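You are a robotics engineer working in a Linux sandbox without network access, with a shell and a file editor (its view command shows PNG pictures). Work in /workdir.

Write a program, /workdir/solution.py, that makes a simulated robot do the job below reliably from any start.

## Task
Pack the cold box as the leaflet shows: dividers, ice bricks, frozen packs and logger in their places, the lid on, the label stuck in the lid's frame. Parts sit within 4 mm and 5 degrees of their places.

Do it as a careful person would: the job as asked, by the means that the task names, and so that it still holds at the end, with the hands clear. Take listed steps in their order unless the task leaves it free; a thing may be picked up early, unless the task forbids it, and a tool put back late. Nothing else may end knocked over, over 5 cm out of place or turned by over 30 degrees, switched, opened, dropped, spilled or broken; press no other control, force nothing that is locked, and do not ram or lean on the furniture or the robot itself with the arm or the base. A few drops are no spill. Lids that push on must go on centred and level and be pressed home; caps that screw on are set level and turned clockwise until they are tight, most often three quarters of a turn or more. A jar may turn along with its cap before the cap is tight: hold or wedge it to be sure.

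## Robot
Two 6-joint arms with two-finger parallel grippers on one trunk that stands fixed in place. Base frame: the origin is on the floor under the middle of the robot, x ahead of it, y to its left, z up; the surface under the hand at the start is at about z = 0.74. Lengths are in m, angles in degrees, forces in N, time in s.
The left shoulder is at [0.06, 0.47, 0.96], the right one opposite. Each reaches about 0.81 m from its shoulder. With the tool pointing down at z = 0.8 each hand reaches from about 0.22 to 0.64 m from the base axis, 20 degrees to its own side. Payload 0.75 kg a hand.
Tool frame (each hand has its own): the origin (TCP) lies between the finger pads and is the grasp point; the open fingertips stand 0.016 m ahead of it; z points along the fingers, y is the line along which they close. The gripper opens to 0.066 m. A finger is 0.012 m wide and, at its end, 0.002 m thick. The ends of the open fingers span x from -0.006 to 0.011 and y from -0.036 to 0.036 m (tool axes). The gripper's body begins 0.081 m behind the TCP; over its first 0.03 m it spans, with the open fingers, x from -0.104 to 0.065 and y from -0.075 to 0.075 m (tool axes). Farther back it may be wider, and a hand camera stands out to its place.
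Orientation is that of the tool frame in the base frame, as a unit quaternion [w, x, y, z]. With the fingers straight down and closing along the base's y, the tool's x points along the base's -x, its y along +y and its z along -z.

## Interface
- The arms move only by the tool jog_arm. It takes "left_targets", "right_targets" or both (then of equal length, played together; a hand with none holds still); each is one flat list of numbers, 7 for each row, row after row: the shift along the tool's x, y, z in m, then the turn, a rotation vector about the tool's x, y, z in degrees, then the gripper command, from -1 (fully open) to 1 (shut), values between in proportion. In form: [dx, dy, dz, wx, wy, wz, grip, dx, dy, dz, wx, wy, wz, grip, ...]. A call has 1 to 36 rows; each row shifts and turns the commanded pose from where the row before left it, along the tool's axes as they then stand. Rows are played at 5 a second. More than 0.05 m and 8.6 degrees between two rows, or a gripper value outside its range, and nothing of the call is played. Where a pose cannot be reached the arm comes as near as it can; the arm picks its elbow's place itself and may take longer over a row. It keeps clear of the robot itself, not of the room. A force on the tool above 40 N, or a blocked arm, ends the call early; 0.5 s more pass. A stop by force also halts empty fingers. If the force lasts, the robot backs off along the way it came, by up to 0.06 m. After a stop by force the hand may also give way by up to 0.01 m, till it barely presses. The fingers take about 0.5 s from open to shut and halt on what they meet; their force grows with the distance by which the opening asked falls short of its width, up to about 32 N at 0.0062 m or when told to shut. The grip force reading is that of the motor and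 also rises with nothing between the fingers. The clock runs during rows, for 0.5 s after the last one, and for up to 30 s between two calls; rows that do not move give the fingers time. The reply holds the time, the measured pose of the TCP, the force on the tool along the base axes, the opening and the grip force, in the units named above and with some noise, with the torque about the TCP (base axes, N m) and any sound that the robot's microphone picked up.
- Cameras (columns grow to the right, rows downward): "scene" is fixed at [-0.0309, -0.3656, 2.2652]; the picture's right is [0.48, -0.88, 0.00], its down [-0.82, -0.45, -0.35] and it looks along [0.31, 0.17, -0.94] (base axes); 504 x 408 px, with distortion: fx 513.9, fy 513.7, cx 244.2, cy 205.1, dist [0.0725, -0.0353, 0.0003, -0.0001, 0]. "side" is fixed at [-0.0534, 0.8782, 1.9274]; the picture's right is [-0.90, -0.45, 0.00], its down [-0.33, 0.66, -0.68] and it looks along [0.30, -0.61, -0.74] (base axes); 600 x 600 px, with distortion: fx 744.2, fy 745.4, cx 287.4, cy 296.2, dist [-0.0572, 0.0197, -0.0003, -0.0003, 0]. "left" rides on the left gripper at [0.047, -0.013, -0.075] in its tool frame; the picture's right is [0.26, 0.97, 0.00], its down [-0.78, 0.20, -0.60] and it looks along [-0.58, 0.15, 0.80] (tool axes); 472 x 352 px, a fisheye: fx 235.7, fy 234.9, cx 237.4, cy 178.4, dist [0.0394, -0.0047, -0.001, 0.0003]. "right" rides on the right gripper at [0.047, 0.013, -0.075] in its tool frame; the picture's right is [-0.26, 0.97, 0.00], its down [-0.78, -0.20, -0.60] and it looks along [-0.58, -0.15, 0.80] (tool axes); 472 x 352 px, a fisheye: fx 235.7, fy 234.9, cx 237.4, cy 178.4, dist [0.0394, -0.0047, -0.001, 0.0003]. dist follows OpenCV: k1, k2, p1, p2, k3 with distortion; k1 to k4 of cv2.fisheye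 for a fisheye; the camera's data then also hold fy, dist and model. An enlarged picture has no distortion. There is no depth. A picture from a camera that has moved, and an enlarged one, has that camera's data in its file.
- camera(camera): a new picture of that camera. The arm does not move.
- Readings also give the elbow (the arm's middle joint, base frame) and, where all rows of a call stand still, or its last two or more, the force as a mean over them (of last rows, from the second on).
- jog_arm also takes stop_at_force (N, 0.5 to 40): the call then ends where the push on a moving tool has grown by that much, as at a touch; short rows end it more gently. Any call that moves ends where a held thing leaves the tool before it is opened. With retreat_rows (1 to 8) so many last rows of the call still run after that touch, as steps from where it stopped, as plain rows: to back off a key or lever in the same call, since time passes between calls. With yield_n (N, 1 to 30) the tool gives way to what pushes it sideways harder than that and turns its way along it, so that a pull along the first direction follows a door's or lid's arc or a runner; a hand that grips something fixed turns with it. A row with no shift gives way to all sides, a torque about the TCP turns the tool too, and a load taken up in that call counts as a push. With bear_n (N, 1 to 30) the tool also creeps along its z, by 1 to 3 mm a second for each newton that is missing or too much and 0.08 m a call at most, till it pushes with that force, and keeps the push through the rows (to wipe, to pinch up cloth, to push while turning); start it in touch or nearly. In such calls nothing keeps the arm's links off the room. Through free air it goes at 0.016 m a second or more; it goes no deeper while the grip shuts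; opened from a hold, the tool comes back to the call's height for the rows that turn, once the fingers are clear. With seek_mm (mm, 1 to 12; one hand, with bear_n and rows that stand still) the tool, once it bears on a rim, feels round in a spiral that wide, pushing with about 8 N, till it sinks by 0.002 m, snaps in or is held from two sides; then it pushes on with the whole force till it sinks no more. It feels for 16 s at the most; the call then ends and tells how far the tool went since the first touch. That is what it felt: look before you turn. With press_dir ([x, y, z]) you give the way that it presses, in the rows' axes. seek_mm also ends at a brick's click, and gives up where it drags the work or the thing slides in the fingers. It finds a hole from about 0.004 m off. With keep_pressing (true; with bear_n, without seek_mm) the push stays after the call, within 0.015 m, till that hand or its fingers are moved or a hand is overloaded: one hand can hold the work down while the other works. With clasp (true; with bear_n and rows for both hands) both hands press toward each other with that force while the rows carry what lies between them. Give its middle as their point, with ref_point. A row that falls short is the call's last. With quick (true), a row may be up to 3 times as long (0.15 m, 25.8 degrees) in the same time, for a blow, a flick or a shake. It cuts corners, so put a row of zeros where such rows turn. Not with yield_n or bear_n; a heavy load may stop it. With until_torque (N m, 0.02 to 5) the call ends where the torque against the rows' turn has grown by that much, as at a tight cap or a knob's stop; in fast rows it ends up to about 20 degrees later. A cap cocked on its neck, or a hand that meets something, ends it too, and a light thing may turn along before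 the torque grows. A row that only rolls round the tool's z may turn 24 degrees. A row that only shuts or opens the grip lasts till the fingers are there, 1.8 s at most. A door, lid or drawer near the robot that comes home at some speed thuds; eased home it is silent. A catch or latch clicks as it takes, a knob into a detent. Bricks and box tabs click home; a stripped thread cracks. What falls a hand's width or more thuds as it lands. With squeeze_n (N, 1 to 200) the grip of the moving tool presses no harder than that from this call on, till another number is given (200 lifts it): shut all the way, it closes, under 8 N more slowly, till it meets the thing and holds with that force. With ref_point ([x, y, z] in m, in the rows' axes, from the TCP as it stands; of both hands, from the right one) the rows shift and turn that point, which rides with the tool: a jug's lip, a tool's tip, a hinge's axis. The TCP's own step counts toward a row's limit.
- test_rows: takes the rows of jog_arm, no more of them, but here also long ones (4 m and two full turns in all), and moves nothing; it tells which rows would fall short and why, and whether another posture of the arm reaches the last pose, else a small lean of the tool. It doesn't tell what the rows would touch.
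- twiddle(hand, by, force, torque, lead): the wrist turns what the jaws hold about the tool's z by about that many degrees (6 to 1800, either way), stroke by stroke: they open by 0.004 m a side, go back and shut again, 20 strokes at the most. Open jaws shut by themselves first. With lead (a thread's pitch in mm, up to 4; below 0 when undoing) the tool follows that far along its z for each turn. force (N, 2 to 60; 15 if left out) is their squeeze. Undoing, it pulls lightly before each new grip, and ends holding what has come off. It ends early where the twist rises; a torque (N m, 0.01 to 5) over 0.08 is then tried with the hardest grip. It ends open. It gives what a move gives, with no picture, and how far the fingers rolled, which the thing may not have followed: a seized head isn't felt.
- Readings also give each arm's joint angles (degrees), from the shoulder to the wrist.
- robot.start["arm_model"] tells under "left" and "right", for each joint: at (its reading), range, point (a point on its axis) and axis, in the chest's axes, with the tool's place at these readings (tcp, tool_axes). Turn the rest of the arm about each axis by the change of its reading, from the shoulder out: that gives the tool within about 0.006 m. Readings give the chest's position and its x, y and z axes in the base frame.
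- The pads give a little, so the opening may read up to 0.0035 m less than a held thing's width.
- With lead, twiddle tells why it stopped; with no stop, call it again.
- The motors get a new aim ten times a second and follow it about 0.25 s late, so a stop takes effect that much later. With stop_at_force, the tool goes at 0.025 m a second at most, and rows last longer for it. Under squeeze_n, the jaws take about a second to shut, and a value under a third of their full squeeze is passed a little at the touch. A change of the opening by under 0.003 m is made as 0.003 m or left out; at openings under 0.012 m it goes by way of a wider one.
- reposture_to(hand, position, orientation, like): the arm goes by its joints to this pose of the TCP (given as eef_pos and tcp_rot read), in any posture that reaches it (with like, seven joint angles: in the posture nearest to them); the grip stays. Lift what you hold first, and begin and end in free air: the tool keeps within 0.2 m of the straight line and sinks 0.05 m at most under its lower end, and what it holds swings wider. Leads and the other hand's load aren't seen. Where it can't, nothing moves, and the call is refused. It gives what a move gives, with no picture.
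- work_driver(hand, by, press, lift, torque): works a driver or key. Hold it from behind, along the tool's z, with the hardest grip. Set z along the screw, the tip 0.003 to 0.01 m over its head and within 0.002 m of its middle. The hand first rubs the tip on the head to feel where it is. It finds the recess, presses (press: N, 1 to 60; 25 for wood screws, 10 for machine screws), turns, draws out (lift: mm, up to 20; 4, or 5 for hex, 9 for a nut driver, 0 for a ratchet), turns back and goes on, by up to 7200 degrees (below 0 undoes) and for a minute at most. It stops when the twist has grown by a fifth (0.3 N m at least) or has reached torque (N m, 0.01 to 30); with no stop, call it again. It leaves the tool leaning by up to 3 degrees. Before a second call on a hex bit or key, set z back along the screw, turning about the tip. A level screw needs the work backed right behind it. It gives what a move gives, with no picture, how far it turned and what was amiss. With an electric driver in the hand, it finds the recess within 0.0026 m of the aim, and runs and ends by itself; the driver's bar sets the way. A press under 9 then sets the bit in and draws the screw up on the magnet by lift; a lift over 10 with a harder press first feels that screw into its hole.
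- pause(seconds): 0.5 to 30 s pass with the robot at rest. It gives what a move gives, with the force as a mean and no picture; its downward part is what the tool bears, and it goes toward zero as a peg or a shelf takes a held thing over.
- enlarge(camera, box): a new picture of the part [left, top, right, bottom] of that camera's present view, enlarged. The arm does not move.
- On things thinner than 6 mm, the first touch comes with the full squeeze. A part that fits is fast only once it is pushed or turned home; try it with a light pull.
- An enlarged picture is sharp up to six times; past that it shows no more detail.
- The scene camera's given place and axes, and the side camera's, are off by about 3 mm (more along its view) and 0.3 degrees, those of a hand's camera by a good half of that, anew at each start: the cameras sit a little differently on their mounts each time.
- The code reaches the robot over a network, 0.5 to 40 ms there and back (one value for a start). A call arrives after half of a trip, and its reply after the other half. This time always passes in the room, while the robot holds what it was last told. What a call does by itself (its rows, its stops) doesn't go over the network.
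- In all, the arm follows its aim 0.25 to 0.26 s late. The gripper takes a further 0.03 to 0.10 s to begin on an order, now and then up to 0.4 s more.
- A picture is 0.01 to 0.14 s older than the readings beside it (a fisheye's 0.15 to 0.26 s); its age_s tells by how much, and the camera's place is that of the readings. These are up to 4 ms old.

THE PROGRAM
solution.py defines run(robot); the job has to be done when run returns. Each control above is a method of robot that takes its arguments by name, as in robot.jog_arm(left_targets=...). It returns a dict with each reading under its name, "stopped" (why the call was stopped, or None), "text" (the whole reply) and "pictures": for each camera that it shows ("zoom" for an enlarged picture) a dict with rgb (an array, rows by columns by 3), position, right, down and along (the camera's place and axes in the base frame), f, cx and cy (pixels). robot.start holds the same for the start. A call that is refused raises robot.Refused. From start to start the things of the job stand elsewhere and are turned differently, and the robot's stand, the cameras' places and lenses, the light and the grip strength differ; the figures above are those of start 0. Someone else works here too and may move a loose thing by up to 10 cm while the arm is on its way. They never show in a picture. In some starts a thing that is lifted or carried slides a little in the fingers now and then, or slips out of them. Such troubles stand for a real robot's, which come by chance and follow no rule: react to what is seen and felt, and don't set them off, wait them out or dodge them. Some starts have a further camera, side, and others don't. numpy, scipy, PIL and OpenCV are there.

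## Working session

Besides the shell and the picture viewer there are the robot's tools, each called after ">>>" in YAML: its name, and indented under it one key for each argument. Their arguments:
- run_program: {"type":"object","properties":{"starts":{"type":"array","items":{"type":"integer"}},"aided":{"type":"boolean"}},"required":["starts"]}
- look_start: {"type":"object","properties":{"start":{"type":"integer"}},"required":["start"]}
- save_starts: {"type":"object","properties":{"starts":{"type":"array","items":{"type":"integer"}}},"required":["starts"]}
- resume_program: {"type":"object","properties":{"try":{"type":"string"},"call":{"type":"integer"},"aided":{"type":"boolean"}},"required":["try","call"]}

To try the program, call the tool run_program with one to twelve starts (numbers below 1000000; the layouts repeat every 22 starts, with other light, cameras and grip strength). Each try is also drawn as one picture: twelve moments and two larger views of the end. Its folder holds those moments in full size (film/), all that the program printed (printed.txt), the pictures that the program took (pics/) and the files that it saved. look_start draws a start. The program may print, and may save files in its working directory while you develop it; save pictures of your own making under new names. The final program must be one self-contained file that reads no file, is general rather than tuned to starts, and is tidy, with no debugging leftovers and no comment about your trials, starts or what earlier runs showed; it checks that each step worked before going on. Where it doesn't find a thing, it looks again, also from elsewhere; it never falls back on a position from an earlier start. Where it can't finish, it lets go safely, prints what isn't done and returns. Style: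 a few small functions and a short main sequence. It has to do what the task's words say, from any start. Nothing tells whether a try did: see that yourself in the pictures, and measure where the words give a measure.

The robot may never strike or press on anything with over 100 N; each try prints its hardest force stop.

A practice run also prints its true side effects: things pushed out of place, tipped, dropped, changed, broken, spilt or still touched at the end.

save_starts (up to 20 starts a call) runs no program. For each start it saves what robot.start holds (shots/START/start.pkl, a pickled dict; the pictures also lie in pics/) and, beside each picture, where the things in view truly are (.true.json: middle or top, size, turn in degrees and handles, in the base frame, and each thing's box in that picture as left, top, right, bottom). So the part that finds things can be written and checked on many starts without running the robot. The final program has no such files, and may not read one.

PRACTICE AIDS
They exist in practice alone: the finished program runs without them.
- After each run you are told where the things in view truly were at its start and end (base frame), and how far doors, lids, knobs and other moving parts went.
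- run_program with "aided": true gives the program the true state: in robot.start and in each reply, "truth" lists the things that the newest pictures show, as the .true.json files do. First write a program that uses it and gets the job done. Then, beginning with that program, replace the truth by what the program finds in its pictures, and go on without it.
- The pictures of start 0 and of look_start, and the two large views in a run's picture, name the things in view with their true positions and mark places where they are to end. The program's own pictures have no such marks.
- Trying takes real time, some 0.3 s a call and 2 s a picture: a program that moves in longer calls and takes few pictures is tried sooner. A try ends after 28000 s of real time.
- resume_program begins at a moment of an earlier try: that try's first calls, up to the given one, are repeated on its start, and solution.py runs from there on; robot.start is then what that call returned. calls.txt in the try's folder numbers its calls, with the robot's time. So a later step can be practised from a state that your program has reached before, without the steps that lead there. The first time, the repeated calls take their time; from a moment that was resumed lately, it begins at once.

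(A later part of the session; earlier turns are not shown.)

```bash
cd /workdir && ls && wc -l src/*.py *.py && cat src/a_geom.py src/b_vision.py
```

```text
base0.py
cam.py
collect1.py
dev.py
devtail.py
exp1.py
mos.py
pics
runs
shots
solution.py
src
start0
t1.py
t2.py
t3.py
v
   46 src/a_geom.py
  158 src/b_vision.py
  137 src/c_things.py
  134 src/d_arm.py
   44 base0.py
   28 cam.py
  523 collect1.py
   19 dev.py
   13 devtail.py
   12 exp1.py
    8 mos.py
  514 solution.py
   15 t1.py
   28 t2.py
   17 t3.py
 1696 total
from itertools import product

import cv2
import numpy as np
from scipy.spatial import ConvexHull
from scipy.spatial.transform import Rotation

MM, DEG = 0.001, np.pi / 180


# ---------------------------------------------------------------- poses

def pose(x=0.0, y=0.0, z=0.0, rx=0.0, ry=0.0, rz=0.0):
    """The 4 x 4 pose of a shift and a rotation vector."""
    out = np.eye(4)
    out[:3, :3] = cv2.Rodrigues(np.array([rx, ry, rz], float))[0]
    out[:3, 3] = x, y, z
    return out


def six(T):
    """The shift and the rotation vector of a pose."""
    return np.r_[T[:3, 3], Rotation.from_matrix(T[:3, :3]).as_rotvec()]


def apply(T, points):
    return np.asarray(points, float) @ T[:3, :3].T + T[:3, 3]


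def nudged(T, step):
    """T shifted along, and turned in its place about, the base's axes."""
    out = pose(0, 0, 0, *step[3:]) @ T
    out[:3, 3] = T[:3, 3] + step[:3]
    return out


def gap(T, goal):
    """The step that nudges T to the goal."""
    return np.r_[goal[:3, 3] - T[:3, 3], six(goal @ inv(T))[3:]]


def heading(T):
    return np.arctan2(-T[0, 1], T[1, 1])


inv, norm = np.linalg.inv, np.linalg.norm


# ---------------------------------------------------------------- pictures and edge fitting

class View:
    """A picture with its lens and the pose of its camera."""

    def __init__(self, picture):
        self.data = picture
        self.pose = np.eye(4)
        self.pose[:3] = np.column_stack([picture[k] for k in ("right", "down", "along", "position")])
        self.pose = pose(*six(self.pose))
        self.size = np.array(picture["rgb"].shape[1::-1])
        self.log = np.log(cv2.GaussianBlur(picture["rgb"].astype(np.float32), (0, 0), 0.6) + 10)
        if picture.get("model") == "fisheye":
            rows, columns = np.indices(self.log.shape[:2])
            self.log[np.hypot(columns - picture["cx"], rows - picture["cy"]) > 1.09 * picture["f"]] = np.nan

    def pixels(self, points):
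        """Where points that are given in the camera's frame show in the picture."""
        c, (x, y, z) = self.data, np.moveaxis(points, -1, 0)
        if c.get("model") == "fisheye":
            radius = np.hypot(x, y) + 1e-12
            angle = np.arctan2(radius, z)
            scale = angle * np.polyval([*c["dist"][::-1], 1], np.minimum(angle, 1.5) ** 2) / radius
        else:
            scale = 1 / np.maximum(z, 1e-6)
            if c.get("model") == "radial":
                scale = scale * np.polyval([c["dist"][1], c["dist"][0], 1], (x * x + y * y) * scale ** 2)
        return np.stack([c["f"] * x * scale + c["cx"], c.get("fy", c["f"]) * y * scale + c["cy"]], -1)

    def project(self, points):
        return self.pixels(apply(inv(self.pose), points))


def sample(image, pixels):
    """The image at a grid of pixel positions; not a number outside it."""
    grid = np.clip(pixels, -9, 9999).astype(np.float32)
    return cv2.remap(image, grid[..., 0], grid[..., 1], cv2.INTER_LINEAR, borderValue=(np.nan,) * 3)


def edge_hits(view, pixels, normals, contrast, reach):
    """The four clearest edges across each model point: their offsets in pixels and strengths from 0 to 1."""
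    offsets = np.arange(-reach - 2, reach + 3)
    line = pixels[:, None] + offsets[:, None] * normals[:, None]
    along = normals[:, None, ::-1] * [1.5, -1.5]
    profile = np.mean([sample(view.log, line + k * along) for k in (-1, 0, 1)], 0)
    slope = profile[:, 2:] - profile[:, :-2]
    signed = np.einsum("nmc,nc->nm", slope, contrast[:, :3])
    rise = np.nan_to_num(np.maximum(signed, 0) + contrast[:, 3:] * norm(slope, axis=2))
    before, at, after = rise[:, :-2], rise[:, 1:-1], rise[:, 2:]
    strength = np.where((at > before) & (at >= after), at ** 2 / (at ** 2 + 0.06 ** 2), 0)
    offset = offsets[2:-2] + np.clip((after - before) / np.maximum(4 * at - 2 * before - 2 * after, 1e-6), -0.5, 0.5)
    best = np.argsort(-strength, 1)[:, :4]
    return np.take_along_axis(offset, best, 1), np.take_along_axis(strength, best, 1)


def settle(slopes, offset, strength, weight, here, tries, fine):
    """The change of the unknowns (in units of their spread) that best lays the model points on edges."""
    count = len(here)
    starts = np.random.default_rng(0).normal(size=(tries, count)) * 1.3 - here
    starts[0] = 0

    def pull(steps, width):
        miss = offset - (steps @ slopes.T)[..., None]
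        return miss, strength * np.exp(-0.5 * (miss / width) ** 2)

    def merit(steps, width):
        return pull(steps, width)[1].max(2) @ weight - 0.5 * ((here + steps) ** 2).sum(1)

    width = max(fine, 0.4 * np.median(norm(slopes, axis=1))) if tries > 1 else 1.5 * fine
    steps = starts[np.argsort(-merit(starts, width))[:40]]
    for width in np.geomspace(width, fine, 14):
        miss, near = pull(steps, width)
        trust = weight / (near.sum(2) + 0.3) / fine ** 2
        normal = (slopes.T * (trust * near.sum(2))[:, None]) @ slopes + np.eye(count)
        push = (trust * (near * miss).sum(2)) @ slopes - here - steps
        steps = steps + np.linalg.solve(normal, push[..., None])[..., 0]
    best = np.argmax(merit(steps, fine))
    return steps[best], inv(normal[best])


def fit(view, things, place, spread, blockers=(), tries=1500, fine=0.8):
    """Lays the edges of things on a picture.

    place(unknowns) sets the poses of the camera and the things; spread is how far each unknown may be
    off. Gives the unknowns, their covariance and, for each thing, the share of its edge points in view
    that were found and their number.
    """
    spread = np.diag(spread) if np.ndim(spread) == 1 else spread
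    here = np.zeros(len(spread))

    def shown(unknowns, aside=0):
        place(spread @ unknowns)
        points = [e[:, :3] + bool(aside) * 0.2 * MM * e[:, aside:aside + 3] for e in edges]
        return view.project(np.concatenate([apply(t.pose, p) for t, p in zip(things, points)]))

    for starts in (tries, 1, 1):
        place(spread @ here)
        edges = [t.outline(view, [*things, *blockers]) for t in things]
        owner = np.repeat(np.arange(len(things)), [len(e) for e in edges])
        if len(owner) < 8:
            return spread @ here, spread @ spread.T, [(0.0, 0)] * len(things)
        pixels = shown(here)
        tangent, inward = shown(here, 3) - pixels, shown(here, 6) - pixels
        normals = tangent[:, ::-1] * [1, -1] / (norm(tangent, axis=1)[:, None] + 1e-12)
        normals *= np.where((normals * inward).sum(1) < 0, -1, 1)[:, None]
        moves = np.array([shown(here + 0.01 * unit) - pixels for unit in np.eye(len(here))])
        slopes = (moves * normals).sum(2).T / 0.01
        reach = int(np.clip(3 * np.percentile(norm(slopes, axis=1), 80), 5, 60)) if starts > 1 else int(5 * fine)
        offset, strength = edge_hits(view, pixels, normals, np.concatenate(edges)[:, 9:13], reach)
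        weight = 0.5 * np.minimum(1, 4 * norm(tangent, axis=1)) * np.array([t.weight for t in things])[owner]
        step, covariance = settle(slopes, offset, strength, weight, here, starts, fine)
        here = here + step
    place(spread @ here)
    found = ((abs(offset - (slopes @ step)[:, None]) < 1.8 * fine) & (strength > 0.3)).any(1)
    view.marks = getattr(view, "marks", []) + [(shown(here), found)]  # DEV
    hits = np.bincount(owner, found, len(things))
    return spread @ here, spread @ covariance @ spread.T, [(h / max(len(e), 1), h) for h, e in zip(hits, edges)]


def search(view, things, arrange, middle, span, turns, cell=2 * MM):
    """The pose near the middle at which the things, set by arrange(pose), best match the picture."""
    reach, margin = round(span / cell), round(0.24 / cell)
    ticks = np.arange(-2 * (reach + margin), 2 * (reach + margin) + 1) * cell / 2
    plane = np.stack([*np.meshgrid(ticks, ticks), np.zeros((len(ticks),) * 2)], -1) + middle
    flat = cv2.GaussianBlur(sample(view.log, view.project(plane)), (0, 0), 1.0)
    slope = np.nan_to_num([cv2.Sobel(flat, -1, 1 - k, k) / 2 for k in (0, 1)])
    eye, maps, best = view.pose[:3, 3], {}, (-1, None)

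    def cells(points):
        return (eye + (points - eye) * ((middle[2] - eye[2]) / (points[:, 2:] - eye[2])) - middle)[:, :2] / cell

    def strength(sector, *contrast):
        across = slope[0] * np.float32(np.cos(sector * np.pi / 12)) + slope[1] * np.float32(np.sin(sector * np.pi / 12))
        square = (across ** 2).sum(2)
        rise = np.maximum(across @ np.float32(contrast[:3]), 0) + np.float32(contrast[3]) * np.sqrt(square)
        rise *= (square / ((slope ** 2).sum((0, 3)) + 1e-9)) ** 3
        return cv2.GaussianBlur(cv2.dilate(rise ** 2 / (rise ** 2 + 0.1 ** 2), None), (0, 0), 1.0)[::2, ::2].copy()

    for turn in turns:
        arrange(pose(*middle, rz=turn))
        score, count = np.zeros((2 * reach + 1,) * 2, np.float32), 0
        for thing in things:
            edges = thing.outline(view, things)
            at, ahead, inside = (cells(apply(thing.pose, edges[:, :3] + k * MM)) for k in (0, edges[:, 3:6], edges[:, 6:9]))
            normals = (ahead - at)[:, ::-1] * [1, -1]
            normals *= np.where((normals * (inside - at)).sum(1) < 0, -1, 1)[:, None]
            for (i, j), normal, edge in zip(np.clip(at.round().astype(int) + margin, 0, 2 * margin), normals, edges):
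                key = (round(np.arctan2(normal[1], normal[0]) * 12 / np.pi) % 24, *edge[9:13])
                if key not in maps:
                    maps[key] = strength(*key)
                score += maps[key][j:j + 2 * reach + 1, i:i + 2 * reach + 1]
            count += len(edges)
        _, top, _, (i, j) = cv2.minMaxLoc(score / max(count, 1))
        if top > best[0]:
            best = top, pose(*(middle + np.array([i - reach, j - reach, 0]) * cell), rz=turn)
    return best[1]
```

```bash
cd /workdir && cat src/c_things.py src/d_arm.py
```

```text
# ---------------------------------------------------------------- the things and their edges

TABLE, RIM, FLOOR = 0.740, 0.905, 0.765
GROOVES = np.array([109, 71, 33, 3, -35, -73]) * MM

# How the inner side of an edge differs from the outer: in log red, green and blue, and in any way.
BRIGHT, DARK, ANY = (0.33, 0.33, 0.33, 0), (-0.33, -0.33, -0.33, 0), (0, 0, 0, 0.5)
WARM, BLUE = (1, 0, -1, 0), (-0.7, 0, 0.7, 0)


def line(a, b, inward, contrast, faces=(0,) * 6, radius=0.0, pitch=4 * MM):
    """Points along an edge: place, tangent, inward direction, contrast, normals of the faces beside it, radius."""
    a, b = np.array(a, float), np.array(b, float)
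    count = max(1, round(norm(b - a) / pitch))
    rest = np.r_[(b - a) / norm(b - a), inward, contrast, faces, radius]
    return [np.r_[a + (b - a) * (i + 0.5) / count, rest] for i in range(count)]


def rectangle(half_x, half_y, z, contrast, x=0.0, y=0.0):
    out = []
    for s in (-1, 1):
        out += line((x + s * half_x, y - half_y, z), (x + s * half_x, y + half_y, z), (-s, 0, 0), contrast)
        out += line((x - half_x, y + s * half_y, z), (x + half_x, y + s * half_y, z), (0, -s, 0), contrast)
    return out


def prism(profile, half, contrast, radius=0.0, y=0.0):
    """The edges and the corners of an anticlockwise (x, z) profile drawn out along y, grown by the radius."""
    edges, across = [], np.array([0, 1.0, 0])
    ring = np.array([(x, y, z) for x, z in profile])
    normals = np.cross(across, np.roll(ring, -1, 0) - ring)
    normals /= norm(normals, axis=1)[:, None]
    for a, b, normal, before in zip(ring, np.roll(ring, -1, 0), normals, np.roll(normals, 1, 0)):
        edges += line(a - half * across, a + half * across, -normal - before, contrast, (*normal, *before), radius)
        for side in (across, -across):
            edges += line(a + half * side, b + half * side, -normal - side, contrast, (*normal, *side), radius)
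    grown = radius * np.r_[np.eye(3), -np.eye(3)]
    return edges, [a + s * half * across + g for a in ring for s in (-1, 1) for g in grown]


def block(half_x, half_y, top, bottom, contrast, radius, y=0.0):
    x, high, low = half_x - radius, top - radius, bottom + radius
    return prism([(-x, low), (x, low), (x, high), (-x, high)], half_y - radius, contrast, radius, y)


def corners(a, b):
    return list(product(*zip(a, b)))


class Thing:
    """Something with a pose, edges to find it by and convex solids that hide what lies behind it.

    Its frame lies in the middle of its top, with z up.
    """

    def __init__(self, name, edges, solids, weight=1.0):
        self.name, self.pose, self.weight = name, np.eye(4), weight
        self.edges = np.array(edges).reshape(-1, 20)
        self.solids = [np.unique(ConvexHull(s).equations.round(6), axis=0) + [0, 0, 0, 0.2 * MM] for s in solids]

    def hides(self, eye, points):
        start = apply(inv(self.pose), eye)
        rays = apply(inv(self.pose), points) - start
        out = np.zeros(len(points), bool)
        for planes in self.solids:
            speed = rays @ planes[:, :3].T + 1e-12
            cuts = -(planes[:, :3] @ start + planes[:, 3]) / speed
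            enters, leaves = np.where(speed < 0, cuts, 0).max(1), np.where(speed > 0, cuts, 1).min(1)
            out |= enters < leaves
        return out

    def outline(self, view, blockers):
        """The edge points that the view shows; an edge between two faces counts where it is a silhouette."""
        eye = view.pose[:3, 3]
        rays = apply(inv(self.pose), eye) - self.edges[:, :3]
        lift = self.edges[:, 19]
        keep = ((rays * self.edges[:, 13:16]).sum(1) - lift) * ((rays * self.edges[:, 16:19]).sum(1) - lift) <= 0
        edges, rays = self.edges[keep], rays[keep]
        tangent, radius = edges[:, 3:6], edges[:, 19:]
        rays -= tangent * (rays * tangent).sum(1)[:, None]
        far = norm(rays, axis=1)[:, None] + 1e-9
        aside = np.cross(rays, tangent) / far
        aside *= -np.sign((aside * edges[:, 6:9]).sum(1))[:, None]
        edges[:, :3] += radius * (aside * np.sqrt(np.maximum(1 - (radius / far) ** 2, 0)) + rays * radius / far ** 2)
        points = apply(self.pose, edges[:, :3])
        if not len(points):
            return edges
        seen = np.isfinite(sample(view.log, view.project(points)[:, None])[:, 0, 0])
        for thing in blockers:
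            seen[seen] = ~thing.hides(eye, points[seen])
        return edges[seen]


def make_box():
    floor, shelf = FLOOR - RIM, -0.062
    edges = rectangle(0.100, 0.159, 0, BRIGHT) + rectangle(0.078, 0.137, -0.003, DARK)
    edges += rectangle(0.025, 0.011, shelf - 0.003, DARK, y=-0.119)
    solids = [corners((-0.1, -0.159, -0.162), (0.1, 0.159, floor)), corners((-0.1, -0.137, floor), (0.1, -0.101, shelf - 0.003))]
    wall = [(0, floor), (0, -0.003), (0.003, 0), (0.022, 0), (0.022, floor)]
    for s in (-1, 1):
        solids.append([(s * (0.078 + out), y, z) for out, z in wall for y in (-0.159, 0.159)])
        solids.append([(x, s * (0.137 + out), z) for out, z in wall for x in (-0.1, 0.1)])
        for y in GROOVES:
            edges += line((s * 0.084, y - 0.004, 0), (s * 0.084, y + 0.004, 0), (-s, 0, 0), DARK)
            for t in (-1, 1):
                edges += line((s * 0.081, y + t * 0.005, 0), (s * 0.084, y + t * 0.005, 0), (0, -t, 0), DARK)
                edges += line((s * 0.078, y + t * 0.0025, -0.01), (s * 0.078, y + t * 0.0025, floor + 0.01), (0, -t, 0), DARK, pitch=0.01)
    return Thing("box", edges, solids)


def make_divider():
    x, cut, low = 0.0825, 0.005, -0.110
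    profile = [(cut - x, low), (x - cut, low), (x, low + cut), (x, -cut), (x - cut, 0), (cut - x, 0), (-x, -cut), (-x, low + cut)]
    edges, solid = prism(profile, 0.002, WARM)
    return Thing("divider", edges + rectangle(x - cut, 0.002, 0, BRIGHT), [solid])


def make_brick():
    edges, solid = block(0.075, 0.011, 0, -0.122, BLUE, 0.004)
    return Thing("brick", edges, [solid])


def make_logger():
    edges, solid = block(0.023, 0.009, 0, -0.085, WARM, 0.003)
    return Thing("logger", edges, [solid])


def make_finger(side, g=np.zeros(8)):
    """A finger in the tool's frame as it stands when shut."""
    tip = np.array([(0.0055 + g[0], 0, 0.016), (-0.0055 - g[0], 0, 0.016), (0.0055 + g[0], 0.0015 + g[1], 0.016)]) * [1, side, 1]
    root = np.array([(0.02 + g[2], 0.004 + g[3], -0.024), (-0.02 + g[4], 0.004 + g[3], -0.024), (0.016 + g[5], 0.02 + g[6], -0.024)]) * [1, side, 1]
    n = lambda a, b, i, k: line(a, b, i, DARK, pitch=norm(np.array(a) - b) / k)
    edges = n(tip[0], tip[1], (0, 0, -1), 6) + n(tip[1], root[1], (1, 0, 0), 14) + n(tip[2], root[2], (0, -side, 0), 14)
    base = corners((-0.029, side * 0.006, -0.038), (0.029, side * 0.027, -0.07))
    return Thing("finger", edges, [[*tip, *root, *base]])


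# ---------------------------------------------------------------- the arms

WIG = 5 * MM
OPEN, STRETCH = 0.066, 0.600


def tool(x, y, z, pitch, yaw=0.0):
    """The tool's pose with its fingers down, leant forward by pitch and turned by yaw."""
    return pose(x, y, z, rz=yaw) @ pose(ry=np.pi - pitch)


class Arm:
    """One arm. It learns from its camera how far the true pose lies from the reading, and leads each
    joint by its friction."""

    def __init__(self, robot, side):
        self.robot, self.side, self.sign = robot, side, 1 if side == "left" else -1
        self.shoulder = np.add(robot.start["chest position"], robot.start["arm_model"][side]["point"][1])
        self.read(robot.start)
        self.aim, self.asked = self.felt, OPEN
        self.mount = inv(self.felt) @ View(robot.start["pictures"][side]).pose
        self.fingers = [make_finger(1), make_finger(-1)]
        self.error = np.zeros(22)
        self.doubt = np.diag(np.r_[[2 * DEG] * 6, [1.5 * DEG] * 4, [5 * MM] * 3, [0.4 * DEG] * 3, [3 * MM] * 3, [1 * DEG] * 3] ** 2)
        self.local = np.zeros(6)
        self.bias, self.friction = np.zeros(6), np.ones(6)

    def read(self, reply):
        self.reply = reply
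        w, *xyz = reply[self.side + "_tcp_rot"]
        self.felt = pose(*reply[self.side + "_eef_pos"], *Rotation.from_quat([*xyz, w]).as_rotvec())
        self.opening, self.force = reply[self.side + "_opening"], np.array(reply[self.side + "_contact_force"])

    def stretch(self, T):
        return norm(apply(T, (0, 0, -0.2)) - self.shoulder)

    def jacobian(self, T):
        """How each joint moves the tool at this pose."""
        wrist, span = apply(T, (0, 0, -0.2)), self.stretch(T)
        out = (wrist - self.shoulder) / span
        hinge = np.cross((0, 0, 1), out) / norm(out[:2])
        along = (0.306 ** 2 - 0.3 ** 2 + span ** 2) / (2 * span)
        elbow = self.shoulder + along * out + np.sqrt(max(0.306 ** 2 - along ** 2, 1e-4)) * np.cross(out, hinge)
        forearm = (wrist - elbow) / norm(wrist - elbow)
        bend = np.cross(forearm, T[:3, 2])
        axes = np.array([(0, 0, 1), hinge, hinge, forearm, bend / (norm(bend) + 1e-9), T[:3, 2]])
        origins = np.array([self.shoulder, self.shoulder, elbow, wrist, wrist, wrist])
        return np.c_[np.cross(axes, T[:3, 3] - origins), axes].T

    def error_terms(self, T):
        """How the tool is moved by joint offsets, sag, a misplaced base and a misplaced hand."""
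        joints = self.jacobian(T)
        base = np.eye(6)
        base[:3, 3:] = np.cross(np.eye(3), T[:3, 3] - (0.4, 0, 0.9)).T
        return np.c_[joints, (joints * joints[2] / 0.3)[:, 1:5], base, np.kron(np.eye(2), T[:3, :3])]

    def offset(self, T):
        return self.error_terms(T) @ self.error + self.local

    @property
    def pose(self):
        return nudged(self.felt, self.offset(self.felt))

    def reading_for(self, goal):
        guess = goal
        for _ in range(3):
            guess = nudged(goal, -self.offset(guess))
        return guess

    def joint_gap(self, T, goal):
        joints, scale = self.jacobian(T), np.array([1, 1, 1, 0.04, 0.04, 0.04])
        return np.linalg.solve(joints.T * scale @ joints + 1e-5 * np.eye(6), joints.T * scale @ gap(T, goal))

    def dead_band(self, T):
        """How far each joint's aim has to lead before the joint follows."""
        lever = norm((apply(T, (0, 0, -0.2)) - self.shoulder)[:2])
        return np.array([0.2, 1.45 * lever, 0.46, 0.15, 0.15, 0.25]) * DEG * self.friction

    def learn_friction(self, moved):
        lead, band = self.joint_gap(self.felt, self.aim), self.dead_band(self.felt)
        slid = np.sign(moved) * (abs(moved) > np.array([0.05, 0.08, 0.1, 0.2, 0.2, 0.2]) * DEG)
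        self.bias = np.where(slid, lead - slid * band, np.clip(self.bias, lead - band, lead + band)).clip(-2 * DEG, 2 * DEG)

    def play(self, aims, **options):
        """Plays one call of aims; gives the reason if it was stopped."""
        rows = []
        for aim in aims:
            step = six(inv(self.aim) @ aim)
            rows += [*step[:3], *step[3:] / DEG, 1 - 2 * self.asked / OPEN]
            self.aim = aim
        self.read(self.robot.jog_arm(**{self.side + "_targets": [float(v) for v in rows]}, **options))
        if self.reply["stopped"] or norm(gap(self.felt, self.aim)[:3]) > 0.05:
            log("STOP", self.side, self.reply["stopped"], gap(self.felt, self.aim) / U)  # DEV
            self.aim = self.felt
        return self.reply["stopped"]

    def move(self, *goals, speed=0.15, learn=True, **options):
        """Goes in straight lines through the true poses given; gives the reason if it was stopped."""
        path = [self.felt]
        for goal in goals:
            start = path[-1]
            step = gap(start, self.reading_for(goal))
            count = int(np.ceil(1.3 * max(norm(step[:3]) / (0.2 * speed), norm(step[3:]) / (6.5 * DEG))))
            for share in np.linspace(0, 1, count + 1)[1:]:
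                T = nudged(start, step * (share - 0.3 * np.sin(2 * np.pi * share) / (2 * np.pi)))
                T[:3, 3] -= (apply(T, (0, 0, -0.2)) - self.shoulder) * max(0, 1 - STRETCH / self.stretch(T))
                path.append(T)
        aims = []
        for before, T in zip(path, path[1:]):
            way = self.joint_gap(before, T)
            aims.append(nudged(T, self.jacobian(T) @ (self.bias + self.dead_band(T) * np.tanh(way / (0.05 * DEG)))))
        # The arm ignores tiny changes of its aim, so the last step is a larger one within the shoulder's dead band.
        swing = self.jacobian(path[-1])[:, 1]
        aims += [nudged(aims[-1], swing * np.copysign(WIG / norm(swing[:3]), -way[1])), aims[-1]]
        for first in range(0, len(aims), 36):
            if self.play(aims[first:first + 36], **options):
                return self.reply["stopped"]
        if learn:
            self.learn_friction(self.joint_gap(path[max(0, len(path) - 3)], self.felt))
        log(" mv", self.side[0], self.reply["t"], np.round(self.pose[:3, 3], 3), "miss", np.round(gap(goals[-1], self.pose) / U, 1), "F", self.force, "b", np.round(self.bias / DEG, 2), self.opening)  # DEV

    def settle(self, goal, within=0.8 * MM, tries=5):
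        """Corrects the pose till it is that near to the goal."""
        for _ in range(tries):
            if norm(gap(self.pose, goal) * [1, 1, 0.4, 0.12, 0.12, 0.12]) < within:
                break
            self.move(goal, speed=0.03)

    def grip(self, opening, rows=4, **options):
        self.asked = opening
        self.play([self.aim] * rows, **options)
        log(" grip", self.side[0], self.opening, self.reply[self.side + "_grasp_force"])  # DEV
```

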